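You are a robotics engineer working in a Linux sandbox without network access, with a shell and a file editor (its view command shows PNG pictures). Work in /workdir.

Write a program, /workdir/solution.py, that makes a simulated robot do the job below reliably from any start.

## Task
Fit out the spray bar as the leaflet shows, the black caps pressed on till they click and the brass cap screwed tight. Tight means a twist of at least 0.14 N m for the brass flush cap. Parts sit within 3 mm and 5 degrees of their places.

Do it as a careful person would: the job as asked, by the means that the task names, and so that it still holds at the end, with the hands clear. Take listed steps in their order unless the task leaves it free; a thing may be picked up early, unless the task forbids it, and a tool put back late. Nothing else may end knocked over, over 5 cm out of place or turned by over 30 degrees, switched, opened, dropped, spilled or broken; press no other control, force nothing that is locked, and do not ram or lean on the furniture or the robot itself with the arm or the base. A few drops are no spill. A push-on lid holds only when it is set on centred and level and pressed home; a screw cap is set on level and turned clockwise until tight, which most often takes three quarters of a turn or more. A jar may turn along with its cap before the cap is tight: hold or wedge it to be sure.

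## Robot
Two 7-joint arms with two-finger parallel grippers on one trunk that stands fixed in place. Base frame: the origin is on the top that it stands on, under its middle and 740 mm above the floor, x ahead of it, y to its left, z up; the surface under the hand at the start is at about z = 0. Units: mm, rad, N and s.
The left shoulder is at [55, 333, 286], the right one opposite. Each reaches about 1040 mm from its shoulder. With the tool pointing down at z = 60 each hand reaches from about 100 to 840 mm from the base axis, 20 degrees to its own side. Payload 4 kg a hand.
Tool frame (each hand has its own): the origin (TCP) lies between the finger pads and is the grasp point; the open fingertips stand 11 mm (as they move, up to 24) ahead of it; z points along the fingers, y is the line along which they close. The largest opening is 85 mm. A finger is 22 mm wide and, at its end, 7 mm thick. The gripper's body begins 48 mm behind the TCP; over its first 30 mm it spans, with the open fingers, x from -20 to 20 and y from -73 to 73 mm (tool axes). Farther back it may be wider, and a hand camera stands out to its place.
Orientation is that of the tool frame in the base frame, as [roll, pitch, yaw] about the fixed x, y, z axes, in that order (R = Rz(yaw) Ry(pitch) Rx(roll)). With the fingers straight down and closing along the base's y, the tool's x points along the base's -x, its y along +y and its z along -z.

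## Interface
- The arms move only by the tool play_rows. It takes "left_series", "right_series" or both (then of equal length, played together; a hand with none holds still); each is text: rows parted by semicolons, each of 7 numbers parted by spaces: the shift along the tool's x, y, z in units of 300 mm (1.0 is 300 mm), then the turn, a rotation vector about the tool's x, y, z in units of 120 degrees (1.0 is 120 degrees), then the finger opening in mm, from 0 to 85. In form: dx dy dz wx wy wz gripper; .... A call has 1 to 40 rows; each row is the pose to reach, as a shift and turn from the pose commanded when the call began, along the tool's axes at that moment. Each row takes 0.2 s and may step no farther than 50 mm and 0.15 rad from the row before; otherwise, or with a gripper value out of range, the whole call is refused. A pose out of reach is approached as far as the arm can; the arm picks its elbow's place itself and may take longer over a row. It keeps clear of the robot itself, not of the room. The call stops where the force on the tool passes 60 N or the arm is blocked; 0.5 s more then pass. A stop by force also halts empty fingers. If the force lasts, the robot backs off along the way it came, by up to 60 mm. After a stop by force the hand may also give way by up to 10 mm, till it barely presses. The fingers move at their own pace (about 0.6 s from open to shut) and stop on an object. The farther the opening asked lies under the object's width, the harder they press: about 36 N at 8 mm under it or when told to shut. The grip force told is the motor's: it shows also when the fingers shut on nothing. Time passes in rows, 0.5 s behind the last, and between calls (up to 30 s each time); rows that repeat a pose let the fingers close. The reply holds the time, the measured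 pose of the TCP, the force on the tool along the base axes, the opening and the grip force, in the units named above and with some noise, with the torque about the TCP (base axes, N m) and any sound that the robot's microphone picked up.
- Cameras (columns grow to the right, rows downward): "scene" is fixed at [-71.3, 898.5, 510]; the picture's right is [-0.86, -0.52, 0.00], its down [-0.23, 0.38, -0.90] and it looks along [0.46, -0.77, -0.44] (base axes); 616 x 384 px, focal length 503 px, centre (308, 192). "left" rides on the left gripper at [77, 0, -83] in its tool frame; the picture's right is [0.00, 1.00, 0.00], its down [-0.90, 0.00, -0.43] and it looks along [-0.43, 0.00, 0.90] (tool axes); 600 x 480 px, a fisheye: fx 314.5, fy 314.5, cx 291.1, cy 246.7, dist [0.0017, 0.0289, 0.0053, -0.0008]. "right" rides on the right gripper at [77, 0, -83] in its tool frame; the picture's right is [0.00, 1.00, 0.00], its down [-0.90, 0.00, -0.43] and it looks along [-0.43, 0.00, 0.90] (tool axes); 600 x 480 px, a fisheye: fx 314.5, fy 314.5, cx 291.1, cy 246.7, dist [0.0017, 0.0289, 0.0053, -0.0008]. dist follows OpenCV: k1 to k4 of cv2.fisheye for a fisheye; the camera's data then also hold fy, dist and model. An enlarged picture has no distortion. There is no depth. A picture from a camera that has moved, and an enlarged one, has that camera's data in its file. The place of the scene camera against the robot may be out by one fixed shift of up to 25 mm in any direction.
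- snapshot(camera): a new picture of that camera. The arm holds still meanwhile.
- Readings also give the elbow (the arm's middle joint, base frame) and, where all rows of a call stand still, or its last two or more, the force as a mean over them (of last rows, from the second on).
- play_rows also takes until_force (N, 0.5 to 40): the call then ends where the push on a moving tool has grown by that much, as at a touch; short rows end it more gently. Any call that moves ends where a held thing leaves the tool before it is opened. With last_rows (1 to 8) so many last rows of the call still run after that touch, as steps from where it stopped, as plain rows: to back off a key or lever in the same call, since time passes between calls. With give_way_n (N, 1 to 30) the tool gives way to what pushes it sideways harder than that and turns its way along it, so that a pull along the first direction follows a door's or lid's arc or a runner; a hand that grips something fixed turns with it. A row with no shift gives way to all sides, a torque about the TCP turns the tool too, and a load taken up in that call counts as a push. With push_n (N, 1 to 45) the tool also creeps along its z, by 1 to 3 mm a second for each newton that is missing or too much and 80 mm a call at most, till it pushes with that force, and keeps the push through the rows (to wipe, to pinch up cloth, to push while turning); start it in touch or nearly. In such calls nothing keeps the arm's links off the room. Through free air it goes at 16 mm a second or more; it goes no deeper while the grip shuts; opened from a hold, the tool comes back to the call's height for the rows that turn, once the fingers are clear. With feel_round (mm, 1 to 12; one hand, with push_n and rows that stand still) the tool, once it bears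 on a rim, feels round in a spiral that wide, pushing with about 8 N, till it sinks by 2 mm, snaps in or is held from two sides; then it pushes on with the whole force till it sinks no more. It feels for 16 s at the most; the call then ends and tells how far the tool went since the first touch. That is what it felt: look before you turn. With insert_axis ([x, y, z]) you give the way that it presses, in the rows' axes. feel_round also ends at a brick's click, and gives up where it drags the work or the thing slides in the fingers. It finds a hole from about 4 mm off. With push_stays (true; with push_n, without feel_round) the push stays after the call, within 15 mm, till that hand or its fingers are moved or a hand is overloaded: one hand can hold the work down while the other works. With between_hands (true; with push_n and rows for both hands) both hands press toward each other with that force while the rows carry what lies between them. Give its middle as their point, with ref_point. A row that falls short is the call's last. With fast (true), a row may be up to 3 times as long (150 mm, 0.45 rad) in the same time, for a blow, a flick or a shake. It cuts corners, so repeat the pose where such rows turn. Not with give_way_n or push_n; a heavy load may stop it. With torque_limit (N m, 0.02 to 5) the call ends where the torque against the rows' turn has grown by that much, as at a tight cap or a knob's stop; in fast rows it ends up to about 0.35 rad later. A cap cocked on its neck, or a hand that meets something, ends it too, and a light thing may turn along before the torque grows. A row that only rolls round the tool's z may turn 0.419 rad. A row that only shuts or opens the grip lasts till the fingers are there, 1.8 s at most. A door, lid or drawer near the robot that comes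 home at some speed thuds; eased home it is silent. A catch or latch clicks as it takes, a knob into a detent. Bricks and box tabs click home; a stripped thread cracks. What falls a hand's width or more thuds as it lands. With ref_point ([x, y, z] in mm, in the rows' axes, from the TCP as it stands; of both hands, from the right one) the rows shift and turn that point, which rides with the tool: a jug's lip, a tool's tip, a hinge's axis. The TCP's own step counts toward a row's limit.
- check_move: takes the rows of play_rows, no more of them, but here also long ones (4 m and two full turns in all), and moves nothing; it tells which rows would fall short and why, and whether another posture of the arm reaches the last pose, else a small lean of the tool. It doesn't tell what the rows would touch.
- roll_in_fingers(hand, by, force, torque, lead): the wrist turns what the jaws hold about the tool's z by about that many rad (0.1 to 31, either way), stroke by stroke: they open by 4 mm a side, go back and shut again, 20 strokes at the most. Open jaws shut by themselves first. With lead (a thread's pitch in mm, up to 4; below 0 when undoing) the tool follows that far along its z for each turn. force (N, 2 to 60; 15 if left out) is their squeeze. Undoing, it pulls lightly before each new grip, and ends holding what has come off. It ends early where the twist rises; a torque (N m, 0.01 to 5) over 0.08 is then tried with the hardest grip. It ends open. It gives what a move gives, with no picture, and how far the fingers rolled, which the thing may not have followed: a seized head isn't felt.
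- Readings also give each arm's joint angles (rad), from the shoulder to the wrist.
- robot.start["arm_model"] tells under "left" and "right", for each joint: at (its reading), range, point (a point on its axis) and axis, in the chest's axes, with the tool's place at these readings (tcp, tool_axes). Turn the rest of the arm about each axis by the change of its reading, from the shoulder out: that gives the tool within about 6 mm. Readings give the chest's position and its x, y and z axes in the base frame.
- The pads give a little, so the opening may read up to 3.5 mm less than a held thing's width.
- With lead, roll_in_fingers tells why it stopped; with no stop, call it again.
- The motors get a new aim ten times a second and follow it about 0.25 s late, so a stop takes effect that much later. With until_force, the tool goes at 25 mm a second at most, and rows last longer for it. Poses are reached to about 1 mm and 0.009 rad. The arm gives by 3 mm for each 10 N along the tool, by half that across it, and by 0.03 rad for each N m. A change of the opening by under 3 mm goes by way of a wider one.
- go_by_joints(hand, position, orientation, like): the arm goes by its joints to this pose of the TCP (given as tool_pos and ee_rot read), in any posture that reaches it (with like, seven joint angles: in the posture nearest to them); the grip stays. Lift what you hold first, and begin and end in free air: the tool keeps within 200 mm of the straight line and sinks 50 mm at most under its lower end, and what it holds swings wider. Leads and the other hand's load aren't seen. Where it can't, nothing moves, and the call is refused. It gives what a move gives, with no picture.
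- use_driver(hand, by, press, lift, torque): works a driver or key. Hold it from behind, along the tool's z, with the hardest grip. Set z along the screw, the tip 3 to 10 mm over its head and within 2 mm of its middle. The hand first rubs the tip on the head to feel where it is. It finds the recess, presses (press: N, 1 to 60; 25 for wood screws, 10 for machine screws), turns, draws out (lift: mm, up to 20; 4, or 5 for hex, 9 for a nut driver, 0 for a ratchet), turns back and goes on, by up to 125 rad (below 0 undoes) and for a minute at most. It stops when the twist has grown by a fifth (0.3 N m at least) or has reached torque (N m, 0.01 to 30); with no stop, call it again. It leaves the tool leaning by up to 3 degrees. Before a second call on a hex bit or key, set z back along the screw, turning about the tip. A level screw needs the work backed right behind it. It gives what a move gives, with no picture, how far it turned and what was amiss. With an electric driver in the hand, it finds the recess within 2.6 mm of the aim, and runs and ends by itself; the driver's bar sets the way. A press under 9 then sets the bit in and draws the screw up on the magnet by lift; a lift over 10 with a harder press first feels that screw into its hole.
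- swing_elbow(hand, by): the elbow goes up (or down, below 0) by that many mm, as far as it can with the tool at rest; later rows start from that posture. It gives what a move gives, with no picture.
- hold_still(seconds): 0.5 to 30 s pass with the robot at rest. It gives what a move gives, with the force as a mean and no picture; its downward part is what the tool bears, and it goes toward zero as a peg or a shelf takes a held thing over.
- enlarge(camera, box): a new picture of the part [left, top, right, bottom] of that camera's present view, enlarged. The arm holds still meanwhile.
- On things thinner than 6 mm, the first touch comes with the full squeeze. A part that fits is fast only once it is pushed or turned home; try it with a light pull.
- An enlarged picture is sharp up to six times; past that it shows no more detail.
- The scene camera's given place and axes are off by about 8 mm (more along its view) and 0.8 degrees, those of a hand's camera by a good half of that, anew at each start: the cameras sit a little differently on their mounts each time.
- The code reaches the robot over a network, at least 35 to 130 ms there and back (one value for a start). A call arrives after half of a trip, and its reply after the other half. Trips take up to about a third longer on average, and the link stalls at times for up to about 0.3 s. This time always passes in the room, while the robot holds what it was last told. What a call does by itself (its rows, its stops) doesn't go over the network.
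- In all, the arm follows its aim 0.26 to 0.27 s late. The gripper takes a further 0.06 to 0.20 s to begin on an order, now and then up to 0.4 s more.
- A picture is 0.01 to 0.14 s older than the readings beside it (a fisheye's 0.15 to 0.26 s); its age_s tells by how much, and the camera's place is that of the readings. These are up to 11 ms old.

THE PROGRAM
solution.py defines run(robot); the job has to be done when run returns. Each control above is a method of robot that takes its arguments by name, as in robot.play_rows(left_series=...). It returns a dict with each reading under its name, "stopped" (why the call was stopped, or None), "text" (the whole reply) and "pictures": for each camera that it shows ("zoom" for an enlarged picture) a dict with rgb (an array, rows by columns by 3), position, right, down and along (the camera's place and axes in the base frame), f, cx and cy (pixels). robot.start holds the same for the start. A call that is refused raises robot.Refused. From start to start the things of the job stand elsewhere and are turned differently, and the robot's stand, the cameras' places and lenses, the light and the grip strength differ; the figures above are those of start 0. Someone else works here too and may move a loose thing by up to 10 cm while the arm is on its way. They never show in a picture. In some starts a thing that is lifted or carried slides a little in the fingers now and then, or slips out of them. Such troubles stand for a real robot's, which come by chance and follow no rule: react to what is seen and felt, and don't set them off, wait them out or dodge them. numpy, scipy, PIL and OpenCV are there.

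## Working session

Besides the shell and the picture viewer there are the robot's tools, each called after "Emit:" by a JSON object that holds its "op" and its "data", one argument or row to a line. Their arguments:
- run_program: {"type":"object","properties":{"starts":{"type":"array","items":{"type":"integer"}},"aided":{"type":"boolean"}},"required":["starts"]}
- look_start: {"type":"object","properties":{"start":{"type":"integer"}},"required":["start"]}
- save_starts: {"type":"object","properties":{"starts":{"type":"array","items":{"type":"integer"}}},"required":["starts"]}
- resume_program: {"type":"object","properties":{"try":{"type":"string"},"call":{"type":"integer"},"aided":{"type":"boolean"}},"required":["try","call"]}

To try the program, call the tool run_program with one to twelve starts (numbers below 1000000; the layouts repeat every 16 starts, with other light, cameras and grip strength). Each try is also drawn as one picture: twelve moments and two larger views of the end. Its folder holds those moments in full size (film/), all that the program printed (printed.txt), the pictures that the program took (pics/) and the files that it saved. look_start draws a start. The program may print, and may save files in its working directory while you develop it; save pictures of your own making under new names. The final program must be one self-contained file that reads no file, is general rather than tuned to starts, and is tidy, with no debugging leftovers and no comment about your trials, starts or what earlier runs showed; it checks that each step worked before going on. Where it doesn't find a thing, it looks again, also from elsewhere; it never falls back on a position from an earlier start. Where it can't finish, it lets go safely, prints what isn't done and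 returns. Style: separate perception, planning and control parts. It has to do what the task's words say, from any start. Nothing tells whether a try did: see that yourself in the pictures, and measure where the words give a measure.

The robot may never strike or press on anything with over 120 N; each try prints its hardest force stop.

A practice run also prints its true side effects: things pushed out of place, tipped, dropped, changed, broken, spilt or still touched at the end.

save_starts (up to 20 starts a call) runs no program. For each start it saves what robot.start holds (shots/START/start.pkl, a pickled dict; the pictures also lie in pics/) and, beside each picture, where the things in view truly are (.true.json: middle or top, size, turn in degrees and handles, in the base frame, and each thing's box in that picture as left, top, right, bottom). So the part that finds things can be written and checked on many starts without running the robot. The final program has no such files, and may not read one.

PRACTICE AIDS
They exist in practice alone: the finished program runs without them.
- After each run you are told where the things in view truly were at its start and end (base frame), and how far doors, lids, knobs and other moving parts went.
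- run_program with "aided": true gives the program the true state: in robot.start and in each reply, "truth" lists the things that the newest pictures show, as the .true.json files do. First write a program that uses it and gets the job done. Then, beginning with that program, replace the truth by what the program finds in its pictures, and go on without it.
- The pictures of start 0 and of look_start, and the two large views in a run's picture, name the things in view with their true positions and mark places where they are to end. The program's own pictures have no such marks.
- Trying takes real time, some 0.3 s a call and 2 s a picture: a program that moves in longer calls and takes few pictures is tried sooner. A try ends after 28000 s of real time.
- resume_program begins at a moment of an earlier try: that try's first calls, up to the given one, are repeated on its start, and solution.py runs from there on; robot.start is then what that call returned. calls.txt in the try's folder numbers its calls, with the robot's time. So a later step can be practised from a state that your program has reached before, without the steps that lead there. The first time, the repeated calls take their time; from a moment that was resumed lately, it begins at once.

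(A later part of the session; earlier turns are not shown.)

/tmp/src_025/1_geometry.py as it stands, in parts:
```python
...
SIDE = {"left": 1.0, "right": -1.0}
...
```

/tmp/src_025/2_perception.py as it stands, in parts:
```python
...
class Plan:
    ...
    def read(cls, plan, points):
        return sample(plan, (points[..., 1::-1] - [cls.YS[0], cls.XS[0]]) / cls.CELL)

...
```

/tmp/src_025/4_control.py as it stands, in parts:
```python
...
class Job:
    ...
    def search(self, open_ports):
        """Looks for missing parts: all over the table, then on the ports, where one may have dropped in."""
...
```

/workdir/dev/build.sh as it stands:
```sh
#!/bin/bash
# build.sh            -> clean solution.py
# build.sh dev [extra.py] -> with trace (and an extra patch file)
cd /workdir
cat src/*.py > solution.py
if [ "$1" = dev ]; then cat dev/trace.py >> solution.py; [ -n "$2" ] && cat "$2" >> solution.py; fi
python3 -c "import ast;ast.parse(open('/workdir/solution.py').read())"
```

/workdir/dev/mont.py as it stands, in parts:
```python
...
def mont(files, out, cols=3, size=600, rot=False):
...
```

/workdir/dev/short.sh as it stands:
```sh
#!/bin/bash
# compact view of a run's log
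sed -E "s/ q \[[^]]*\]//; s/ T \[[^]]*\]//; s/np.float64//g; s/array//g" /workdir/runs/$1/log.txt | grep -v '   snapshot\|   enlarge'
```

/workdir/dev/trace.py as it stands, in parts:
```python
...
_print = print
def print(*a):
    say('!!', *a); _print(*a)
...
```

```bash
cd /workdir && sed -n 451,900p src/2_perception.py
```

```text
            if kind == "brass cap" and np.percentile(view.colours[blob, 1], 75) > YELLOW_BEYOND_BRASS:
                note("yellow tip", pixel, 12)
            else:
                note(kind, pixel, 23 if kind == "strainer" else 12)

    # A black cap is the core of a dark patch that, with its hole filled, is as thick as a cap and no larger.
    dark = (view.looks("black cap") > 0.6) & usable["black cap"]
    dark = binary_fill_holes(cv2.morphologyEx(dark.astype(np.uint8), cv2.MORPH_CLOSE, disc(2)))
    dark &= ~((view.looks("blue tip") > 0.9) & (view.colours[..., 2] > -1.6))
    depth = cv2.distanceTransform(dark.astype(np.uint8), cv2.DIST_L2, 5)
    rows, columns = np.nonzero(depth > 2)
    reach = np.linalg.norm(view.on_plane(np.c_[columns, rows].astype(float), 13) - view.place, axis=1)
    thickness = np.zeros(depth.shape, np.float32)
    thickness[rows, columns] = depth[rows, columns] * reach / view.focal[0]
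    for blob, _, area in blobs(cv2.dilate((thickness > 8.5).astype(np.uint8), disc(2))):
        core = np.argwhere(blob & (thickness > 0.85 * thickness[blob].max()))[:, ::-1].mean(0)
        if thickness[blob].max() < 23 and area / view.scale(view.on_plane(core, 13)) ** 2 < 1500:
            note("black cap", core, 13)
    return found


def has_table_around(view, part, usable):
    pixels = view.project(lathe([(34, 0), (44, 0)], 16) + part.foot)
    seen = sample(usable.astype(np.float32), pixels) > 0.99
    return seen.sum() < 8 or sample(view.looks("table"), pixels[seen]).mean() > 0.5


# ---- Fitting a part's shape to close pictures ----

Fit = namedtuple("Fit", "part quality")
Edges = namedtuple("Edges", "local pixels across on_outline")
PLAIN_FIT = 0.5


def part_edges(view, part, count):
    """Points on a part's outline and rims that the view can see, with their normals."""
    shape = part.shape
    hulls = []
    for piece in shape.pieces:
        pixels = view.project(part.place(piece))
        order = cv2.convexHull(pixels.astype(np.float32), returnPoints=False)[:, 0]
        sides = np.roll(pixels[order], -1, 0) - pixels[order]
        hulls.append((piece[order], pixels[order], np.linalg.norm(sides, axis=1), unit(sides[:, ::-1] * [1, -1])))
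    spacing = max(hull[2].sum() for hull in hulls) / count
    local, across, on_outline = [], [], []
    for index, (points, _, lengths, normals) in enumerate(hulls):
        ends = np.r_[0, np.cumsum(lengths)]
        along = np.arange(spacing / 2, ends[-1], spacing)
        k = np.searchsorted(ends, along) - 1
        share = ((along - ends[k]) / lengths[k])[:, None]
        marks = points[k] * (1 - share) + np.roll(points, -1, 0)[k] * share
        pixels = view.project(part.place(marks))
        free = np.ones(len(marks), bool)
        for _, vertices, _, outward in hulls[:index] + hulls[index + 1:]:
            free &= (pixels @ outward.T - (vertices * outward).sum(1)).max(1) > 0
        local.append(marks[free])
        across.append(normals[k][free])
        on_outline.append(np.full(free.sum(), index >= len(hulls) - len(shape.coloured)))

    eye = (view.place - part.foot) @ frame_along(part.axis)
    for radius, height in shape.rims:
        marks = lathe([(radius, height)], max(12, int(0.6 * count * radius / shape.radius)))
        pixels = view.project(part.place(marks))
        path = marks[:, None] + unit(eye - marks)[:, None] * np.arange(0.8, 36, 0.8)[:, None]
        inner = np.min([(pixels @ outward.T - (vertices * outward).sum(1)).max(1)
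                        for _, vertices, _, outward in hulls], axis=0) < -0.7 * view.scale(part.middle)
        free = inner & ~shape.contains(path).any(1)
        local.append(marks[free])
        across.append(unit((np.roll(pixels, 1, 0) - np.roll(pixels, -1, 0))[:, ::-1] * [1, -1])[free])
        on_outline.append(np.zeros(free.sum(), bool))

    local, across, on_outline = np.vstack(local), np.vstack(across), np.concatenate(on_outline)
    points = part.place(local)
    pixels = view.project(points)
    between_pads = np.abs(view.in_tool(points)[:, 1]) < view.opening / 2 - 1
    near_tool = np.linalg.norm(view.in_tool(part.middle)[:2]) < 40 and view.in_tool(part.middle)[2] < 45
    seen = view.within(pixels, 4) & ((sample(view.fingers, pixels) == 0) | (between_pads & near_tool))
    return Edges(local[seen], pixels[seen], across[seen], on_outline[seen])


def seek_edges(view, kind, edges, reach):
    """For each edge point, how many pixels out along its normal the picture's edge lies, and its strength."""
    pad = 4
    steps = np.arange(-np.ceil(2 * reach) - pad, np.ceil(2 * reach) + pad + 1) / 2
    line = edges.pixels[:, None] + steps[:, None] * edges.across[:, None]
    line = np.clip(line, 0, view.size - 1)
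    tone, looks = sample(view.tone, line), sample(view.looks(kind), line)
    contrast = np.linalg.norm(tone[:, pad + 2:-pad + 2] - tone[:, pad - 2:-pad - 2], axis=2)
    fading = np.clip(looks[:, :-2 * pad] - looks[:, 2 * pad:], 0, 1) * edges.on_outline[:, None]
    steps = steps[pad:-pad]
    score = np.sqrt(contrast) * (0.4 + fading) * (1 - 0.25 * (steps / steps[-1]) ** 2)
    row, best = np.arange(len(score)), score[:, 1:-1].argmax(1) + 1
    before, peak, after = (score[row, best + i] for i in (-1, 0, 1))
    fraction = np.clip(0.5 * (before - after) / np.minimum(before - 2 * peak + after, -1e-6), -1, 1)
    strength = ramp(contrast[row, best], 0.03, 0.15) * (peak >= np.maximum(before, after))
    return steps[best] + fraction / 2, strength


def nudged(part, change):
    """The part shifted by change[:3] and tilted about its middle by change[3:]."""
    axis = unit(frame_along(part.axis) @ np.r_[change[3:], 1])
    return Part(part.kind, part.middle + change[:3] - axis * part.shape.length / 2, axis)


def refine(views, part, prior, reaches=(2.5, 1.6, 1.0, 0.7, 0.6)):
    """Draws a part's edges on to those of the pictures. prior(part) gives what is known
    beforehand, as deviations in units of their spread."""
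    for reach in reaches:
        marks = []
        for view in views:
            edges, scale = part_edges(view, part, 70), view.scale(part.middle)
            if len(edges.local):
                offsets, strength = seek_edges(view, part.kind, edges, max(reach * scale, 1.5))
                noise = np.hypot(0.5, 2.0 / scale) * max(1, reach)
                marks.append((view, edges, edges.pixels + offsets[:, None] * edges.across, strength, scale, noise))
        if not marks:
            return part
        start, basis = part, frame_along(part.axis)

        def misfits(change):
            moved = nudged(start, change)
            spin = np.cross(start.axis, moved.axis)
            axes = turn(spin) @ basis
            return [((v.project(e.local @ axes.T + moved.foot) - target) * e.across).sum(1) / scale
                    for v, e, target, _, scale, _ in marks], prior(moved)

        change = np.zeros(5)
        flat = lambda pair: np.concatenate(pair[0] + [pair[1]])
        base = misfits(change)
        slopes = np.column_stack([(flat(misfits(d)) - flat(base)) / d.sum() for d in np.diag([0.1] * 3 + [0.005] * 2)])
        noise = np.concatenate([np.full(len(m[3]), m[5]) for m in marks])
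        strength = np.concatenate([m[3] for m in marks])
        for _ in range(4):
            errors = (flat(base) + slopes @ change)[:len(noise)]
            weights = np.r_[np.sqrt(strength / (1 + (errors / (0.4 * noise)) ** 2)) / noise, np.ones(len(base[1]))]
            change = -np.linalg.lstsq(slopes * weights[:, None], flat(base) * weights, rcond=None)[0]
        part = nudged(start, change)
    return part


def fit_quality(view, part):
    """From 0 to 1: how well the part's edges and its colour agree with the picture."""
    edges, scale = part_edges(view, part, 70), view.scale(part.middle)
    if len(edges.local) < 20:
        return 0.0
    offsets, strength = seek_edges(view, part.kind, edges, max(1.0 * scale, 2.5))
    on_edge = np.mean(strength * ramp(np.abs(offsets), max(0.7 * scale, 1.6), max(0.3 * scale, 0.8)))
    body = view.cover([part.place(piece) for piece in part.shape.coloured]) & (view.fingers == 0)
    coloured = view.looks(part.kind)[body].mean() if body.any() else 0.0
    return float(on_edge * ramp(coloured, 0.15, 0.6))


def slide_on_to_colour(view, part, reach):
    """The pixel shift that lays the part best on its colour, and how well it lies there."""
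    scale = view.scale(part.middle)
    half = 2 * int(part.shape.length + reach)
    grid = np.dstack(np.meshgrid(*[np.arange(-half, half + 1)] * 2))
    centre = view.project(part.middle)
    picture = sample((view.looks(part.kind) - 0.5) * (view.fingers == 0), centre + grid * scale / 2)
    size = 4 * int(part.shape.length) + 1
    body = np.zeros((size, size), np.uint8)
    for piece in part.shape.coloured:
        pixels = (view.project(part.place(piece)) - centre) * 2 / scale + size // 2
        cv2.fillConvexPoly(body, cv2.convexHull(pixels.round().astype(np.int32)), 1)
    pattern = (1.6 * body - 0.6 * cv2.dilate(body, disc(5))).astype(np.float32)
    scores = cv2.matchTemplate(picture.astype(np.float32), pattern, cv2.TM_CCORR)
    _, best, _, at = cv2.minMaxLoc(scores)
    return (np.array(at) - (len(scores) - 1) / 2) * scale / 2, 2 * best / np.abs(pattern).sum()


def slide_on_to_edges(view, part, reach):
    """The pixel shift that lays the part's outline and rims best on edges, and how well they lie there."""
    edges, scale = part_edges(view, part, 40), view.scale(part.middle)
    if len(edges.pixels) < 10:
        return np.zeros(2), 0.0
    shifts = shift_grid(reach * scale, 0.6 * scale)
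    scores = view.edge_scores(edges.pixels, edges.across, shifts)
    return shifts[scores.argmax()], scores.max()


def resting_prior(start, height_spread, tilt_spread):
    """A part keeps the height and the slope of the resting pose that it started from."""
    def prior(part):
        if abs(start.axis[2]) > 0.9:
            tilt = (part.axis - start.axis)[:2]
        else:
            tilt = (part.axis - start.axis)[2:] / 3
        return np.r_[(part.middle - start.middle) / [30, 30, height_spread], tilt / tilt_spread]
    return prior


def fit_resting_part(view, kind, spot, floor=0.0, reach=14):
    """The best fit of a part that rests near the spot at about the floor's height."""
    poses = [part.moved(np.eye(3), UP * floor) for part in resting_poses(kind, spot, np.arange(16) * np.pi / 8)]
    fits = []
    for slide, lying_starts in ((slide_on_to_colour, 6), (slide_on_to_edges, 3)):
        starts = []
        for part in poses:
            shift, score = slide(view, part, reach)
            moved = view.on_plane(view.project(part.middle) + shift, part.middle[2]) - part.middle
            starts.append((score, part.moved(np.eye(3), moved)))
        best = max(score for score, _ in starts)
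        for score, start in starts[:2] + sorted(starts[2:], key=lambda s: -s[0])[:lying_starts]:
            if score > best - 0.25:
                part = refine([view], start, resting_prior(start, 3.0, 0.01))
                fits.append(Fit(part, fit_quality(view, part)))
    return likeliest(fits)


def likeliest(fits):
    """The best of the fits; parts mostly stand upright."""
    return max(fits, key=lambda fit: fit.quality + 0.06 * (fit.part.axis[2] > 0.9))


def fit_held_part(view, expected):
    """The fit of a part between the pads, which may have slid or swung from where it is expected."""
    tool = view.tool_rotation

    def prior(part):
        shift, tilt = (part.middle - expected.middle) @ tool, (part.axis - expected.axis) @ tool
        return np.r_[shift[[0, 2]] / 2.5, view.in_tool(part.middle)[1] / 0.5, tilt[1] / 0.01, tilt[[0, 2]] / 0.1]

    starts = []
    for swing in np.radians([0, -8, 8, -17, 17, -28, 28, -40, 40]):
        axis = turn(tool[:, 1] * swing) @ expected.axis
        part = Part(expected.kind, expected.middle - axis * expected.shape.length / 2, axis)
        shift, score = slide_on_to_colour(view, part, 10)
        ray = view.rays(view.project(part.middle) + shift)
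        across = ray * ((part.middle - view.place) @ ray) + view.place - part.middle
        starts.append((score, part.moved(np.eye(3), tool[:, [0, 2]] @ (across @ tool)[[0, 2]])))
    fits = []
    for start in [expected] + [part for _, part in sorted(starts, key=lambda s: -s[0])[:3]]:
        part = refine([view], start, prior, (1.5, 1.2, 1.0, 0.7, 0.6, 0.5))
        fits.append(Fit(part, fit_quality(view, part)))
    best = max(fits, key=lambda fit: fit.quality)
    return fits[0] if fits[0].quality > best.quality - 0.03 else best


def two_view_fit(views, part, floors):
    """The part as all the views place it; it is set on a floor if it plainly rests there."""
    def loose(other):
        return np.r_[(other.middle - part.middle) / 10, (other.axis - part.axis) / 0.15]

    free = refine(views, part, loose) if len(views) > 1 else part
    if min(fit_quality(view, free) for view in views) < PLAIN_FIT - 0.15:
        free = part
    rests = [rest.moved(np.eye(3), UP * floor) for floor in floors
             for rest in resting_poses(part.kind, free.middle, [bearing_of(free.axis)])
             if rest.axis @ free.axis > np.cos(0.12)]
    rest = min(rests, key=lambda rest: abs(rest.middle[2] - free.middle[2]), default=None)
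    first, last = (unit(free.middle - view.place) for view in (views[0], views[-1]))
    doubt = 3.5 if first @ last < np.cos(0.2) else 9.0
    if rest is None or (abs(free.middle[2] - rest.middle[2]) > doubt and free.lowest() > 0):
        return free
    on_ray = views[-1].on_plane(views[-1].project(free.middle), rest.middle[2])
    rest = rest.moved(np.eye(3), on_ray - rest.middle)
    return refine(views[-1:], rest, resting_prior(rest, 0.03, 0.001), (2.0, 1.0, 0.6))


def locate(views, kinds, spot, floors):
    """The fit of the part near the spot: found in the last view, made exact with all of them."""
    best = likeliest([fit_resting_part(views[-1], kind, spot, floor) for kind in kinds for floor in floors])
    return Fit(two_view_fit(views, best.part, floors), best.quality)


def sight_held_part(view, expected):
    """The part between the pads as it appears, and the ray to it; None if it can't be made out."""
    fit = fit_held_part(view, expected)
    if fit.quality < PLAIN_FIT - 0.1:
        return None, None
    axis = expected.axis if fit.part.axis @ expected.axis > np.cos(0.06) else fit.part.axis
    return Part(expected.kind, fit.part.middle - axis * expected.shape.length / 2, axis), unit(fit.part.middle - view.place)


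def gauge_held_part(view, expected):
    """A part that has been gripped but not lifted, so that its height is known, and by how much
    the picture overstates its distance."""
    part, ray = sight_held_part(view, expected)
    if part is None:
        return expected, 0.0
    excess = float(np.clip((part.middle - expected.middle)[2] / ray[2], -3.5, 3.5))
    return part.moved(np.eye(3), -excess * ray), excess


def follow_held_part(view, expected, excess):
    """Where the part between the pads now is, or None if it can't be made out.

    The picture tells its distance poorly, so that is kept unless the part has plainly slid.
    """
    part, ray = sight_held_part(view, expected)
    if part is None:
        return None
    shift = part.middle - expected.middle
    along = shift @ ray
    has_slid = np.linalg.norm(shift - along * ray) > 0.7 or abs(along - excess) > 2.5
    return part.moved(np.eye(3), -(excess if has_slid else along) * ray)


def fit_on_port(view, expected):
    """The fit of a part that should stand on a port: its place is known better than its height."""
    def prior(part):
        return np.r_[(part.foot - expected.foot) / [0.15, 0.15, 4.0], part.axis[:2] / 0.02]

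    parts = [refine([view], expected.moved(np.eye(3), UP * lift), prior) for lift in (0, 4, 9)]
    return max((Fit(part, fit_quality(view, part)) for part in parts), key=lambda fit: fit.quality)


def is_seated(fit, highest):
    """Whether the part shows on its port, upright and low enough. Black on grey makes the faintest edges."""
    plain = fit.quality > PLAIN_FIT - 0.15 * (fit.part.shape is QUICK_CAP)
    return plain and fit.part.foot[2] < highest + 2.2 and fit.part.axis[2] > np.cos(0.08)


# ---- What is known about the table ----

def lookalikes(kind):
    """The kinds that a wide picture may mistake for each other."""
    golden = ("yellow tip", "brass cap")
    return golden if kind in golden else (kind,)


def apart(a, b):
    return np.linalg.norm((a.middle - b.middle)[:2])


class Scene:
    """The bar, the things around it, the loose parts and the parts that have been fitted.

    `bars` holds the bar as each hand finds it; the two differ a little.
    """

    def __init__(self):
        self.bar, self.leaflet, self.table = None, None, None
        self.bars = {}
        self.wall, self.racks = [], []
        self.loose = {}
        self.false_alarms = []
        self.fitted = [[] for _ in range(6)]

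    def furniture(self):
        solids = [rack_solid(*pose) for pose in self.racks] + ROBOT_SOLIDS
        if self.leaflet is not None:
            solids.append(leaflet_solid(*self.leaflet))
        return solids

    def solids(self, but_part=None, but_port=None):
        solids = self.furniture() + self.wall + [part.solid for part in self.loose if part is not but_part]
        if self.bar is not None:
            solids += [self.bar.body, self.bar.inlet] + self.bar.feet
            for k in range(6):
                if k != but_port:
                    solids += [self.bar.ports[k]] + [part.solid for part in self.fitted[k]]
        return solids

    def floors(self, part):
        """The heights of the surfaces on which a part that was seen about there may rest."""
        tops = [(rack_solid(*pose), z) for pose in self.racks for z in RACK_HEIGHTS]
        tops += [(solid, solid.high[2]) for solid in [self.bar.body] + self.bar.feet]
        tops += [(solid, z) for solid in self.bar.ports for z in (SEATS[part.shape].rest, SEATS[part.shape].entry)]
        return [0.0] + [z for solid, z in tops if solid.distance(np.array([[*part.middle[:2], solid.low[2] + 3]]))[0] < 3]

    def port_under(self, part):
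        """The port on which the part has been set, or None."""
        seated = part.axis[2] > np.cos(0.08) and part.foot[2] < SEATS[part.shape].rest + 3
        return next((k for k in range(6) if seated and np.linalg.norm((self.bar.port(k) - part.foot)[:2]) < 4), None)

    def find_tall_things(self, views):
        leaflet = find_leaflet(views)
        if leaflet is not None:
            far_edge = find_far_edge(views, leaflet)
            self.leaflet, self.wall, self.table = leaflet, [wall_solid(*far_edge)], find_table(views, far_edge)

    def survey(self, views):
        """Finds the leaflet, the wall, the racks and the parts anew."""
        for view in views:
            view.remount(view.camera.mount)
        self.find_tall_things(views)
        self.racks = []
        self.racks = find_racks(views, self.furniture() + [self.bar.body])
        self.false_alarms = []
        for view in views:
            self.update_parts(view)

    def furniture_has_moved(self, view):
        hidden_by = [solid.vertices for solid in ROBOT_SOLIDS]
        spine = corners(np.linspace(-108, 108, 12), (-4, 4), (min(RACK_HEIGHTS),))
        surfaces = [spine @ about_z(a).T + [x, y, 0] for x, y, a in self.racks]
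        if self.leaflet is not None:
            x, y, a = self.leaflet
            surfaces.append(corners(np.linspace(-195, 195, 14), (12,), (20,)) @ about_z(a).T + [x, y, 0])
        return any(has_moved(view, surface, hidden_by) for surface in surfaces)

    def usable_pixels(self, view):
        """For each kind, the pixels in which nothing known could be mistaken for it."""
        hiding = ROBOT_SOLIDS + [part.solid for stack in self.fitted for part in stack]
        if self.leaflet is not None:
            hiding = hiding + [leaflet_solid(*self.leaflet)]
        usable = dict.fromkeys(SHAPES, view.open_pixels([solid.vertices for solid in hiding], 4))
        brass = view.cover([solid.vertices for solid in self.bar.ports + [self.bar.inlet]], 3)
        dark = view.cover([solid.vertices for solid in self.bar.feet + [self.bar.tube]], 1)
        for kind, mask in (("brass cap", brass), ("yellow tip", brass), ("black cap", dark)):
            usable[kind] = usable[kind] & ~mask
        return usable

    def is_plausible(self, part):
        on_table = self.table is None or self.table.distance(part.middle[None])[0] < -40
        return on_table and not any(apart(part, alarm) < 15 and alarm.kind == part.kind for alarm in self.false_alarms)

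    def update_parts(self, view):
        """Merges what a wide picture shows into the loose parts, each kept with its likely error."""
        def error(part):
            ray = part.middle - view.place
            return 0.01 * np.linalg.norm(ray) / unit(ray)[2] ** 2

        usable = self.usable_pixels(view)
        blocked = view.cover([self.bar.body.vertices] + [rack_solid(*pose).vertices for pose in self.racks])
        spotted = [part for part in spot_parts(view, usable)
                   if self.is_plausible(part) and has_table_around(view, part, usable["black cap"] & ~blocked)]
        for known, known_error in list(self.loose.items()):
            twins = [part for part in spotted if part.kind in lookalikes(known.kind)
                     and apart(part, known) < 14 + error(known) + known_error]
            if twins:
                twin = min(twins, key=lambda part: apart(part, known))
                spotted.remove(twin)
                if error(twin) < 1.2 * known_error or apart(twin, known) > 4 + 2 * error(twin):
                    self.replace(known, twin, error(twin))
            elif error(known) < 8:
                pixels = view.project(known.solid.vertices)
                if sample((usable[known.kind] & ~blocked).astype(np.float32), pixels).min() > 0.99:
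                    del self.loose[known]
        self.loose.update({part: error(part) for part in spotted})

    def replace(self, old, new, error):
        self.loose.pop(old, None)
        self.loose[new] = error

    def dismiss(self, part):
        self.loose.pop(part, None)
        self.false_alarms.append(part)
```

```bash
cd /workdir && cat > dev/stats.py <<'E'
import sys,re,glob,numpy as np
from collections import defaultdict
Q=defaultdict(list); ev=defaultdict(int)
for pat in sys.argv[1:]:
  for r in sorted(glob.glob(f'/workdir/runs/{pat}')):
    L=open(r+'/log.txt').read().split('\n'); name=r.split('_start')[1]
    for i,s in enumerate(L):
        m=re.search(r'(locate|fit_on_port) Fit\(part=([a-z ]+)\[([^\]]*)\]\[([^\]]*)\], quality=([\d.]+)',s)
        if m: Q[m[1],m[2]].append((float(m[5]),name,i,float(m[3].split()[2])))
        m=re.search(r'fit_held_part q ([\d.]+)',s)
        if m: Q['held',''].append((float(m[1]),name,i,0))
        if 'feel_round' in s: ev['feel',name]+=1
        if 'fall short' in s: ev['short',name]+=1
        if 'go_b' in s: ev['joints',name]+=1
        if 'thud' in s: ev['thud',name]+=1
        if "'stopped'" in s and 'until_force' not in s and 'torque_limit' not in s and 'feel_round' not in s and 'held thing' not in s: print(name,i,s[:260])
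        m=re.search(r'LETGO \w+ ([a-z ]+) \d foot-port \[([^\]]*)\]',s)
        if m:
            v=np.array(m[2].split(),float)
            if np.hypot(*v[:2])<8: Q['letgo z',m[1]].append((-v[2],name,i,np.hypot(*v[:2])))
for k,v in sorted(Q.items()):
    v.sort(); print(k,len(v),'median %.2f'%v[len(v)//2][0],' worst:',' '.join('%.2f@%s:%d'%x[:3] for x in v[:5]), ' z/xy max %.1f'%max(x[3] for x in v))
for kind in ('feel','short','joints','thud'): print(kind,{k[1]:n for k,n in ev.items() if k[0]==kind})
E
python3 dev/stats.py '024_*' '025_*'; for r in 025_start305 025_start310; do dev/short.sh $r | grep -B1 -A1 "slipped" | cut -c1-200; done; ls view | head -50
```

```text
('fit_on_port', 'black cap') 198 median 0.70  worst: 0.00@209:540 0.00@209:582 0.07@209:561 0.10@209:518 0.36@106:467  z/xy max 60.8
('fit_on_port', 'blue tip') 81 median 0.91  worst: 0.63@106:271 0.69@203:340 0.71@303:225 0.72@215:280 0.73@214:388  z/xy max 69.4
('fit_on_port', 'brass cap') 39 median 0.71  worst: 0.49@202:606 0.61@306:620 0.63@203:623 0.64@300:524 0.64@106:624  z/xy max 58.1
('fit_on_port', 'red tip') 80 median 0.90  worst: 0.58@202:351 0.59@301:341 0.71@209:354 0.73@305:385 0.74@308:354  z/xy max 69.1
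('fit_on_port', 'strainer') 200 median 0.83  worst: 0.62@305:108 0.64@307:169 0.65@311:187 0.66@215:188 0.69@209:115  z/xy max 46.0
('fit_on_port', 'yellow tip') 41 median 0.92  worst: 0.59@309:353 0.63@202:290 0.77@204:229 0.77@209:359 0.80@310:436  z/xy max 69.5
('held', '') 660 median 0.93  worst: 0.39@304:361 0.39@309:370 0.47@303:148 0.48@203:392 0.54@302:378  z/xy max 0.0
('letgo z', 'black cap') 99 median -54.00  worst: -54.50@214:536 -54.50@305:539 -54.40@106:424 -54.40@303:401 -54.40@304:487  z/xy max 2.1
('letgo z', 'blue tip') 40 median -66.50  worst: -67.00@310:460 -66.80@202:258 -66.80@203:336 -66.80@209:317 -66.80@300:251  z/xy max 1.4
('letgo z', 'brass cap') 19 median -58.80  worst: -59.00@308:540 -59.00@309:537 -59.00@310:653 -58.90@202:534 -58.90@215:555  z/xy max 1.1
('letgo z', 'red tip') 40 median -66.50  worst: -71.70@214:318 -71.10@305:381 -69.50@310:356 -67.50@203:365 -67.10@303:335  z/xy max 1.4
('letgo z', 'strainer') 100 median -44.10  worst: -48.00@303:76 -47.10@209:111 -46.80@106:194 -46.70@300:71 -46.00@311:105  z/xy max 1.2
('letgo z', 'yellow tip') 20 median -66.40  worst: -68.70@310:432 -67.10@305:228 -67.00@309:337 -66.90@215:248 -66.70@214:381  z/xy max 2.1
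('locate', 'black cap') 201 median 0.88  worst: 0.00@306:489 0.64@309:366 0.69@304:357 0.70@108:493 0.74@106:433  z/xy max -0.0
('locate', 'blue tip') 80 median 0.96  worst: 0.76@303:236 0.85@209:304 0.86@307:273 0.87@310:445 0.88@305:297  z/xy max -0.0
('locate', 'brass cap') 43 median 0.89  worst: 0.70@302:520 0.74@304:507 0.77@202:516 0.78@301:508 0.79@304:511  z/xy max 13.4
('locate', 'red tip') 92 median 0.95  worst: 0.00@214:260 0.88@214:275 0.89@204:266 0.90@308:222 0.90@214:237  z/xy max 11.9
('locate', 'strainer') 214 median 0.92  worst: 0.00@302:94 0.00@307:88 0.70@311:118 0.72@215:121 0.76@305:140  z/xy max 6.2
('locate', 'yellow tip') 44 median 0.95  worst: 0.90@215:235 0.91@311:233 0.93@209:221 0.94@307:241 0.94@309:318  z/xy max 11.9
feel {'106': 6, '108': 1, '203': 1, '215': 2, '300': 1, '301': 2, '303': 1, '305': 1, '306': 4, '308': 2, '309': 1, '311': 1}
short {'108': 24, '204': 24}
joints {'106': 2, '108': 1, '203': 1, '204': 1, '209': 2, '300': 1, '302': 1, '305': 1, '306': 1, '308': 2, '311': 1}
thud {'209': 2}
271   t=325.9 play r 23  [337.5 156.5  80.2] [104.7 -10.   -0.2] F [-0.4, -0.2, 0.5] w 1.5 2.8 
!! Trying again: the red tip slipped out of the fingers
  LETGO right red tip 1 foot-port [72.8 10.6 44.2] F [-0.4 -0.2  0.5] yaw 105 lean -10
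93   t=123.4 play l 11  [239.3 145.1  91.8] [90.3  0.3 -0.1] F [-1.2, 0.4, -0.4] w 0.1 18.6 {'stopped': 'row 7 : the held thing left the '}
!! Trying again: the strainer slipped out of the fingers
  LETGO left strainer 0 foot-port [-75.3   0.1  48.6] F [-1.2  0.4 -0.4] yaw 90 lean 0
--
303   t=396.6 play r 14  [378.5  54.5 123.1] [-89.8   0.1  -0. ] F [-1.5, 1.7, 0.4] w 0.0 19.1 {'stopped': 'row 11: the held thing left the '}
!! Trying again: the yellow tip slipped out of the fingers
  LETGO right yellow tip 2 foot-port [63.8  1.8 88.2] F [-1.5  1.7  0.4] yaw -90 lean 0
a.png
b.png
left0.png
left1.png
right0.png
right1.png
scene0.png
scene1.png
t18.png
```

```bash
cd /workdir && ls runs | head -8; ls runs/001*/pics | head -20; ls runs/025_start308/film runs/025_start308 | head -40; cat dev/mont.py
```

```text
002_start8
003_start8
004_start7
005_start8
007_start12
007_start7
007_start8
008_start0
runs/025_start308:
calls.txt
film
film.png
log.txt
pics
printed.txt
rec.00
rec.01
solution.py
state_0.pkl
state_1.pkl
state_2.pkl
state_3.pkl

runs/025_start308/film:
00_0s.png
01_23s.png
02_50s.png
03_96s.png
04_122s.png
05_153s.png
06_194s.png
07_241s.png
08_302s.png
09_420s.png
10_522s.png
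11_619s.png
import sys, numpy as np, cv2
def mont(files, out, cols=3, size=600, rot=False):
    ims=[]
    for f in files:
        im=cv2.imread(f) if isinstance(f,str) else f
        if rot: im=im[::-1,::-1].copy()
        s=size/max(im.shape[:2]); im=cv2.resize(im,None,fx=s,fy=s,interpolation=cv2.INTER_CUBIC if s>1 else cv2.INTER_AREA)
        if isinstance(f,str): cv2.putText(im,f.split('/')[-1][:-4],(4,16),0,0.5,(0,255,255),1)
        ims.append(im)
    H=max(i.shape[0] for i in ims); W=max(i.shape[1] for i in ims)
    rows=(len(ims)+cols-1)//cols
    o=np.zeros((rows*H,cols*W,3),np.uint8)
    for k,i in enumerate(ims): o[k//cols*H:k//cols*H+i.shape[0],k%cols*W:k%cols*W+i.shape[1]]=i
    cv2.imwrite(out,o)
if __name__=='__main__':
    a=sys.argv[1:]; mont(a[4:],a[0],int(a[1]),int(a[2]),a[3]=='r')ls: cannot access 'runs/001*/pics': No such file or directory
```

```bash
cd /workdir && cat > dev/x_leaf.py <<'E'

def run(robot):
    pic = robot.enlarge(camera="scene", box=[60, 50, 300, 250])["pictures"]["zoom"]
E
cp solution.py /tmp/clean_solution.py; ls runs/002_start8/pics | head -20; ls runs/025_start308/pics | tail -12; ls pics | head
```

```text
461_zoom.json
461_zoom.png
464_zoom.json
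464_zoom.png
467_zoom.json
467_zoom.png
471_zoom.json
471_zoom.png
477_zoom.json
477_zoom.png
533_zoom.json
533_zoom.pngls: cannot access 'runs/002_start8/pics': No such file or directory
```

```bash
cd /workdir && rm dev/x_leaf.py; python3 - <<'E'
import cv2,glob,sys
sys.path.insert(0,'dev')
from mont import mont
f=cv2.imread('runs/025_start308/film/11_619s.png'); print(f.shape)
s=cv2.imread('shots/13/pics/'+sorted(x.split('/')[-1] for x in glob.glob('shots/13/pics/*scene.png'))[0])
z=sorted(glob.glob('runs/025_start308/pics/*zoom.png'))
mont([s[40:260,100:380],f[40:300,60:440],z[-2],z[-1]],'view/a.png',2,700)
E
```

```text
(400, 640, 3)
```

View /workdir/view/a.png

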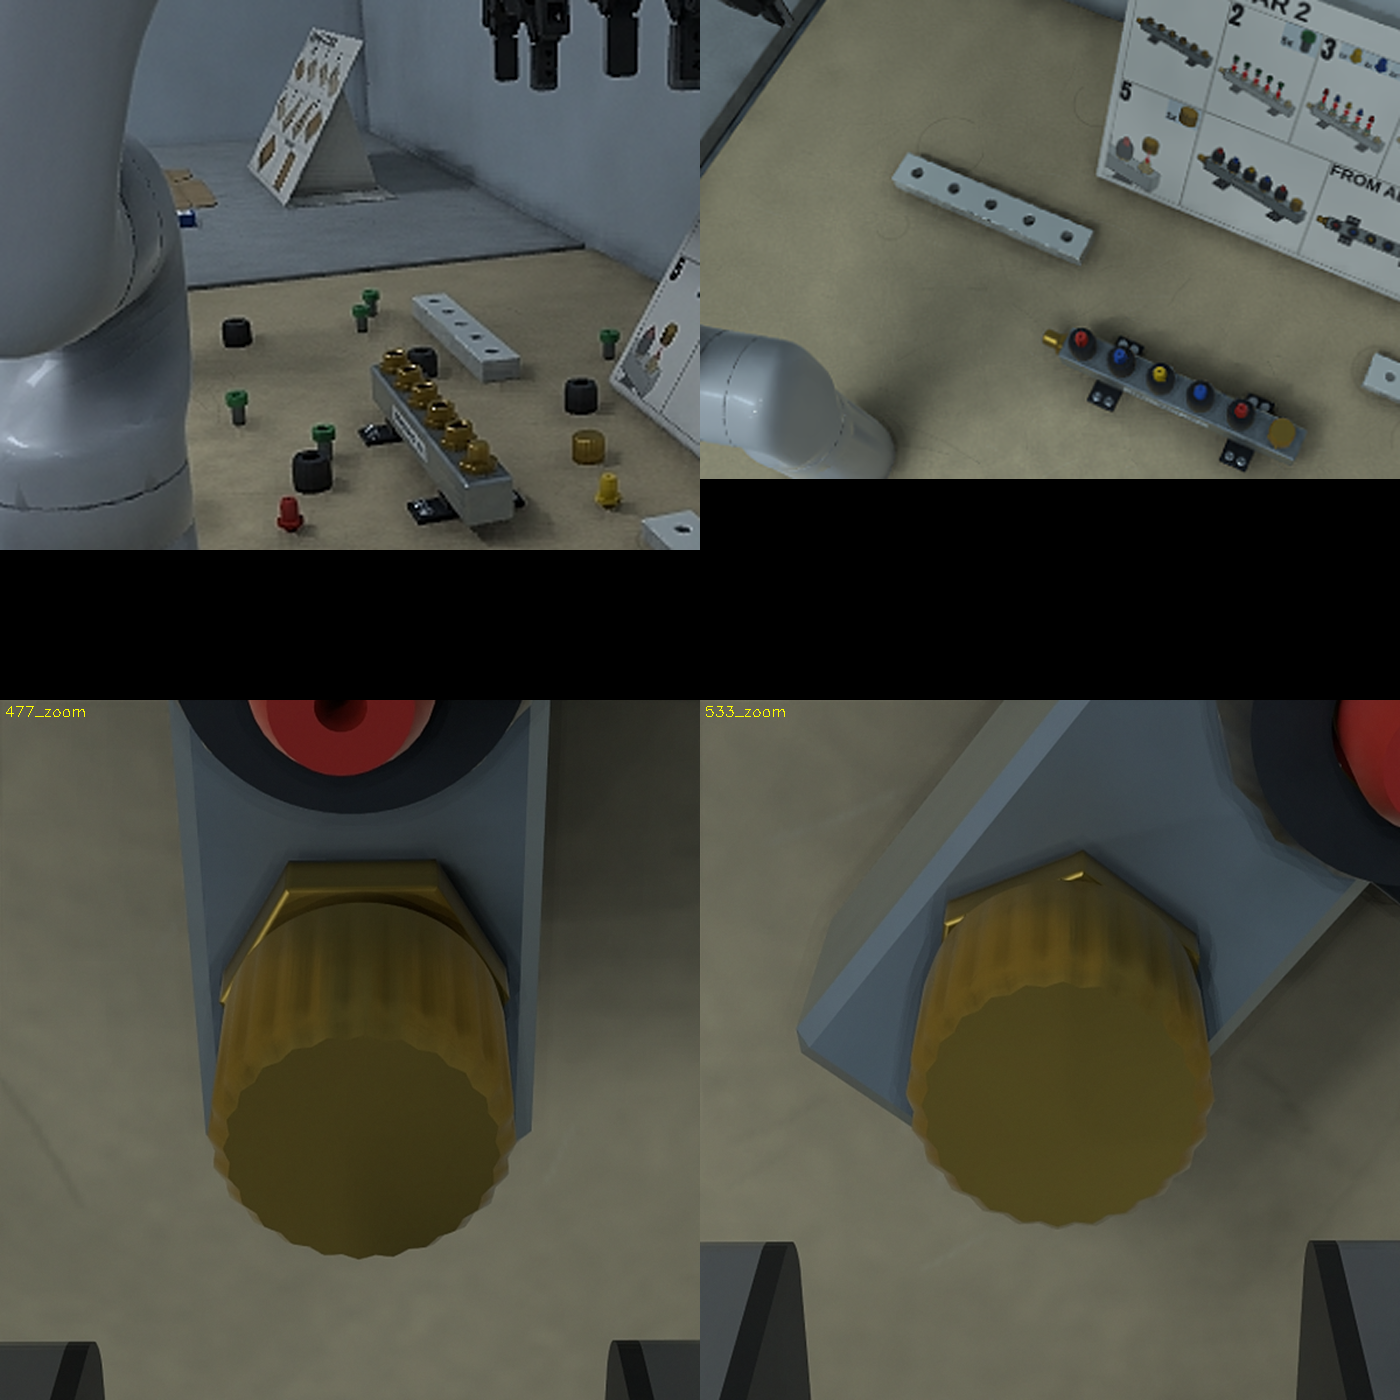

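```bash
cd /workdir && for r in runs/024_* runs/025_*; do echo -n "${r##*start} strokes $(grep -c torque_limit $r/log.txt) "; grep torque_limit $r/log.txt | tail -2 | sed -E "s/.*(torque_limit': [0-9.]{4}).* T \[([^]]*)\] w ([0-9.]+ [0-9.]+) q \[[^]]*\](.*)/\1 T \2 w \3 \4/" | cut -c1-110 | tr '\n' '|'; grep "fit_on_port.*brass" $r/log.txt | tail -1 | sed -E 's/.*brass cap\[ *[-0-9.]+ +[-0-9.]+ +([-0-9.]+) *\].*/ z \1/'; echo; done | grep .
```

```text
106 strokes 13 torque_limit': 0.08 T 0.01, -0.07, -0.16 w 26.4 15.7  {'stopped': 'row 7 : the torque grew by the a'}|505   t=691.8 play r 39 {'torque_limit': np.float64(0.17)} [214.5  15.6  85.6] [-49.6  -0.1  -0.2] F [-0.9, 0.| z 52.
108 strokes 13 torque_limit': 0.08 T 0.0, -0.03, -0.13 w 26.8 13.2  {'stopped': 'row 5 : the torque grew by the a'}|492   t=580.6 play r 39 {'torque_limit': np.float64(0.24000000000000002)} [ 388.8 -297.1   84.3] [165.8  -0.2 | z 51.9
202 strokes 15 torque_limit': 0.08 T 0.04, -0.04, -0.02 w 26.3 13.3  {'stopped': 'row 3 : the torque grew by the a'}|487   t=643.6 play r 39 {'torque_limit': np.float64(0.18000000000000002)} [214.8  15.3  86.5] [-48.1  -0.3  -0| z 53.1
203 strokes 13 torque_limit': 0.08 T -0.02, -0.06, -0.13 w 26.3 18.2  {'stopped': 'row 6 : the torque grew by the a'}|498   t=624.0 play r 39 {'torque_limit': np.float64(0.28)} [264.9 -83.8  85.1] [-71.8   0.   -0.4] F [-1.7, 0.| z 54.
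204 strokes 13 torque_limit': 0.08 T -0.03, 0.02, -0.11 w 26.3 18.9  {'stopped': 'row 3 : the torque grew by the a'}|495   t=609.5 play r 39 {'torque_limit': np.float64(0.15000000000000002)} [ 387.2 -297.1   85.9] [-178.    -0.| z 52.4
209 strokes 0 
214 strokes 13 torque_limit': 0.08 T 0.06, -0.05, -0.11 w 27.1 17.1  {'stopped': 'row 4 : the torque grew by the a'}|542   t=710.8 play r 39 {'torque_limit': np.float64(0.19000000000000003)} [314.5 -84.2  86.3] [-43.7   0.5  -0| z 52.1
215 strokes 13 torque_limit': 0.08 T -0.02, -0.15, -0.12 w 26.3 27.2  {'stopped': 'row 5 : the torque grew by the a'}|496   t=649.0 play r 39 {'torque_limit': np.float64(0.26)} [264.3  16.6  86. ] [-62.1   0.2  -0.4] F [-0.1, 0.| z 52.8
300 strokes 13 torque_limit': 0.08 T -0.05, 0.06, -0.08 w 26.7 11.5  {'stopped': 'row 5 : the torque grew by the a'}|462   t=599.4 play r 39 {'torque_limit': np.float64(0.23)} [ 389.6 -297.2   84.6] [166.   -0.4  -0.3] F [0.4, | z 52.6
301 strokes 12 torque_limit': 0.08 T -0.04, -0.01, -0.14 w 26.3 18.5  {'stopped': 'row 8 : the torque grew by the a'}|462   t=548.0 play l 39 {'torque_limit': np.float64(0.17)} [ 315.3 -135.2   84.8] [132.3   0.    0. ] F [-0.1,| z 52.3
302 strokes 12 torque_limit': 0.08 T -0.02, -0.01, -0.12 w 26.5 15.2  {'stopped': 'row 8 : the torque grew by the a'}|474   t=631.9 play r 39 {'torque_limit': np.float64(0.16000000000000003)} [ 214.9 -134.7   85. ] [-47.7   0.2 | z 52.7
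303 strokes 12 torque_limit': 0.08 T -0.03, -0.02, -0.1 w 26.8 17.0  {'stopped': 'row 8 : the torque grew by the a'}|462   t=595.0 play r 39 {'torque_limit': np.float64(0.21000000000000002)} [315.   65.5  86.4] [-48.2  -0.1  -0| z 52.2
304 strokes 12 torque_limit': 0.08 T 0.01, -0.07, -0.03 w 26.7 23.8  {'stopped': 'row 8 : the torque grew by the a'}|464   t=604.6 play r 39 {'torque_limit': np.float64(0.22000000000000003)} [315.4  14.8  85. ] [-55.4   0.2  -0| z 52.1
305 strokes 12 torque_limit': 0.08 T 0.05, 0.04, -0.03 w 26.8 20.5  {'stopped': 'row 8 : the torque grew by the a'}|515   t=676.1 play l 39 {'torque_limit': np.float64(0.28)} [264.8 -34.9  85.5] [126.2   0.2  -0.1] F [-0.3, 0.| z 53.6
306 strokes 13 torque_limit': 0.08 T -0.06, -0.05, -0.14 w 26.3 14.0  {'stopped': 'row 6 : the torque grew by the a'}|503   t=641.6 play r 39 {'torque_limit': np.float64(0.23)} [ 315.7 -135.7   85.3] [-53.1   0.3  -0. ] F [1.0, | z 52.6
307 strokes 13 torque_limit': 0.08 T 0.02, -0.03, -0.06 w 26.4 16.3  {'stopped': 'row 3 : the torque grew by the a'}|506   t=638.4 play r 39 {'torque_limit': np.float64(0.23)} [314.8  65.2  85.3] [-64.2   0.2   0.2] F [1.0, -0.| z 52.4
308 strokes 12 torque_limit': 0.08 T -0.04, -0.06, -0.15 w 26.2 23.7  {'stopped': 'row 8 : the torque grew by the a'}|484   t=609.2 play r 39 {'torque_limit': np.float64(0.21000000000000002)} [264.9 -84.9  84.4] [-51.5   0.4  -0| z 52.8
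309 strokes 13 torque_limit': 0.08 T -0.01, -0.05, -0.14 w 26.3 10.8  {'stopped': 'row 7 : the torque grew by the a'}|479   t=591.3 play r 39 {'torque_limit': np.float64(0.23)} [315.  -84.6  85. ] [-78.2   0.4  -0.3] F [-0.2, 0.| z 52.7
310 strokes 12 torque_limit': 0.08 T 0.0, 0.06, -0.1 w 26.7 18.9  {'stopped': 'row 8 : the torque grew by the a'}|564   t=762.1 play l 39 {'torque_limit': np.float64(0.24000000000000002)} [315.  -84.9  84.6] [107.    0.1   0| z 53.
311 strokes 13 torque_limit': 0.08 T 0.03, -0.11, -0.13 w 26.4 19.9  {'stopped': 'row 5 : the torque grew by the a'}|495   t=666.8 play r 39 {'torque_limit': np.float64(0.17)} [264.8  15.4  85.4] [-45.1   0.1  -0.5] F [-0.1, -0| z 52.
```

```bash
cd /workdir && python3 - <<'E'
import glob,re
for r in sorted(glob.glob('runs/02[45]_*')):
    L=open(r+'/log.txt').read().split('\n'); ix=[i for i,s in enumerate(L) if 'torque_limit' in s]
    if not ix: continue
    i=ix[-1]; g=lambda s:(float(re.search(r' T \[([^\]]*)\]',s)[1].split(',')[2]), float(re.search(r'\] \[\s*(\S+)',s)[1]))
    (t0,y0),(t1,y1)=g(L[i-1]),g(L[i])
    print(r[-3:],'Tz before %.2f after %.2f'%(t0,t1),'turned %.1f deg'%((y0-y1+180)%360-180),'grip',re.search(r' w (\S+ \S+)',L[i])[1],re.search(r"'stopped': '([^']*)",L[i])[1] if 'stopped' in L[i] else None)
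E
```

```text
106 Tz before -0.04 after -0.18 turned 8.1 deg grip 26.7 33.0 row 10: the torque grew by the a
108 Tz before 0.03 after 0.06 turned 17.8 deg grip 26.1 28.0 row 18: the torque grew by the a
202 Tz before -0.03 after -0.13 turned 7.0 deg grip 26.5 29.1 row 9 : the torque grew by the a
203 Tz before 0.07 after -0.15 turned 30.7 deg grip 26.5 40.9 row 30: the torque grew by the a
204 Tz before -0.06 after -0.17 turned 1.4 deg grip 26.3 33.7 row 4 : the torque grew by the a
214 Tz before -0.02 after -0.13 turned 2.7 deg grip 26.7 35.8 row 4 : the torque grew by the a
215 Tz before 0.05 after -0.06 turned 21.1 deg grip 26.4 36.9 row 21: the torque grew by the a
300 Tz before 0.02 after -0.17 turned 18.0 deg grip 26.3 23.4 row 19: the torque grew by the a
301 Tz before -0.04 after 0.02 turned 6.5 deg grip 26.3 32.8 row 8 : the torque grew by the a
302 Tz before -0.05 after -0.06 turned 6.4 deg grip 26.6 26.8 row 8 : the torque grew by the a
303 Tz before 0.00 after 0.08 turned 7.2 deg grip 26.8 22.0 row 8 : the torque grew by the a
304 Tz before 0.01 after -0.16 turned 14.5 deg grip 27.1 40.9 row 15: the torque grew by the a
305 Tz before 0.07 after -0.07 turned 13.1 deg grip 26.7 35.2 row 14: the torque grew by the a
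306 Tz before 0.02 after -0.11 turned 12.0 deg grip 26.6 25.5 row 13: the torque grew by the a
307 Tz before 0.02 after 0.00 turned 23.1 deg grip 26.1 29.6 row 22: the torque grew by the a
308 Tz before 0.00 after 0.05 turned 9.9 deg grip 26.3 39.8 row 11: the torque grew by the a
309 Tz before 0.02 after -0.04 turned 37.2 deg grip 26.3 23.0 row 36: the torque grew by the a
310 Tz before 0.03 after 0.05 turned 31.9 deg grip 26.7 24.8 row 30: the torque grew by the a
311 Tz before -0.04 after 0.01 turned 3.8 deg grip 26.3 43.8 row 6 : the torque grew by the a
```

```bash
cd /workdir; tail -14 runs/025_start308/calls.txt | cut -c1-170; tail -12 runs/025_start310/calls.txt | cut -c1-170; cat dev/resume.sh; sed -n 1,45p dev/trace.py
```

```text
479 599.2 s play_rows
480 600.2 s play_rows
481 602.5 s play_rows
482 603.6 s play_rows
483 604.8 s play_rows
484 609.2 s play_rows
485 610.2 s play_rows
486 611.2 s play_rows
487 611.2 s enlarge
488 612.3 s play_rows
489 613.1 s play_rows
490 616.2 s swing_elbow
491 616.3 s check_move
492 619.0 s play_rows
561 749.9 s play_rows
562 750.9 s play_rows
563 752.1 s play_rows
564 762.1 s play_rows
565 763.3 s play_rows
566 764.3 s play_rows
567 764.4 s enlarge
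568 765.5 s play_rows
569 766.3 s play_rows
570 768.8 s swing_elbow
571 768.9 s check_move
572 772.3 s play_rows
#!/bin/bash
# resume.sh RUN FIRST LAST [extra.py] : builds a solution.py that goes on from that step of the run
cd /workdir; dev/build.sh dev dev/x_resume.py
python3 - "$@" >> solution.py <<'P'
import sys,base64,pickle
run,a,b=sys.argv[1:4]; blob=open(f'runs/{run}/state_{a}.pkl','rb').read()
print(f'STATE={base64.b64encode(blob)!r}\nFIRST,LAST={a},{b}')
sys.stderr.write('call %d\n'%pickle.loads(blob)['n'])
P
[ -n "$4" ] && cat "$4" >> solution.py; true


# ---- dev trace ----
import pickle, time, traceback
np.set_printoptions(precision=2, suppress=True, linewidth=200)
REC, LOG = [], []
def say(*a): LOG.append(' '.join(str(x) for x in a))
_print = print
def print(*a):
    say('!!', *a); _print(*a)
class Recorder:
    def __init__(s, robot):
        s.robot, s.start, s.Refused, s.n, s.t, s.pics = robot, robot.start, robot.Refused, 0, 0, 0
    def __getattr__(s, name):
        def call(**kw):
            s.n += 1
            try: r = getattr(s.robot, name)(**kw)
            except s.Refused as e:
                REC.append((name, kw, str(e))); say(s.n, name, 'REFUSED', e); raise
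            q = dict(r)
            if r.get('pictures'):
                q['pictures'] = {k: dict(v, rgb=cv2.imencode('.png', v['rgb'])[1]) for k, v in r['pictures'].items()}
            REC.append((name, kw, q)); s.t = r.get('t', s.t)
            h = 'left' if 'left_series' in kw or kw.get('hand') == 'left' else 'right'
            if name == 'check_move':
                if 'fall short' in r['text']: say(s.n, '    check', r['text'][:200])
            elif name in ('snapshot', 'enlarge'): say(s.n, '   ', name, kw)
            else:
                rows = kw.get(h+'_series', '').split(';')
                p = Pose.of(r[h+'_tool_pos'], Rotation.from_euler('xyz', r[h+'_ee_rot']).as_matrix())
                extra = {k: v for k, v in r.items() if not k.startswith(('left_', 'right_', 'chest', 'text', 'truth', 'pictures')) and 'allow a turn' not in k and not k.startswith('stopped in') and v is not None and k != 't'}
                say(s.n, '  t=%.1f' % s.t, name[:4], h[0], len(rows), {k: v for k, v in kw.items() if not k.endswith('series') and k not in ('like','orientation','position','hand')} or '', p.position.round(1), np.degrees(p.angles).round(1),
                    'F', r[h+'_force'], 'T', r[h+'_wrist_torque'], 'w', r[h+'_grip_width'], r[h+'_grip_force'], 'q', np.round(r[h+'_joint angles'], 1), {k: (v[11:17]+v[v.find('):')+1:][:26] if k=='stopped' else v) for k, v in extra.items()} or '')
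            return r
        return call
Part.__repr__ = lambda p: '%s%s%s' % (p.kind, p.foot.round(1), p.axis.round(2))
Pose.__repr__ = lambda p: '%s%s' % (p.position.round(1), np.degrees(p.angles).round(0))
Bar.__repr__ = lambda b: 'Bar%s %.4f' % (b.origin[:2].round(2), b.bearing)
def traced(name, show=lambda a, r: r):
    f = globals()[name]
    def g(*a, **k):
        t = time.process_time(); r = f(*a, **k); say('     ', name, show(a, r), '%.1fs' % (time.process_time()-t)); return r
    globals()[name] = g
for n in ('locate', 'fit_on_port', 'find_bar', 'find_leaflet', 'find_far_edge', 'find_racks', 'orient_bar'): traced(n)
traced('calibrate', lambda a, r: (r[0]*[1, 1, 1, 1e3, 1e3, 1e3], r[1], round(r[2], 2)))
```

```bash
cd /workdir && cat > dev/x_twist.py <<'E'

def run(robot):
    st = robot.start
    hand = min(SIDE, key=lambda h: st[h + '_tool_pos'][2])
    def show(tag, r):
        _print(tag, 'yaw %.1f' % np.degrees(r[hand + '_ee_rot'][2]), 'q7', r[hand + '_joint angles'][6], 'Tz', r[hand + '_wrist_torque'][2], 'grip', r[hand + '_grip_force'], r.get('heard') or '', (r.get('stopped') or '')[:30])
    def picture():
        robot.enlarge(camera=hand, box=[221, 240, 361, 380])
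    _print(st['text'][:700])
    show('start', st); show('still', robot.hold_still(seconds=1)); picture()
    high = 0
    for k in range(16):
        row = '0 0 0 0 0 %.6f 0' % (0.012 / np.radians(120))
        r = robot.play_rows(**{hand + '_series': '; '.join([row] * 6)})
        show(k, r)
        if k % 4 == 3: show('  still', robot.hold_still(seconds=1)); picture()
        if r[hand + '_wrist_torque'][2] < -0.33: break
    picture()
    robot.play_rows(**{hand + '_series': '0 0 0 0 0 0 36'})
    robot.play_rows(**{hand + '_series': '0 0 -0.1 0 0 0 36'})
E
dev/build.sh dev dev/x_twist.py
```

```text
(no output)
```

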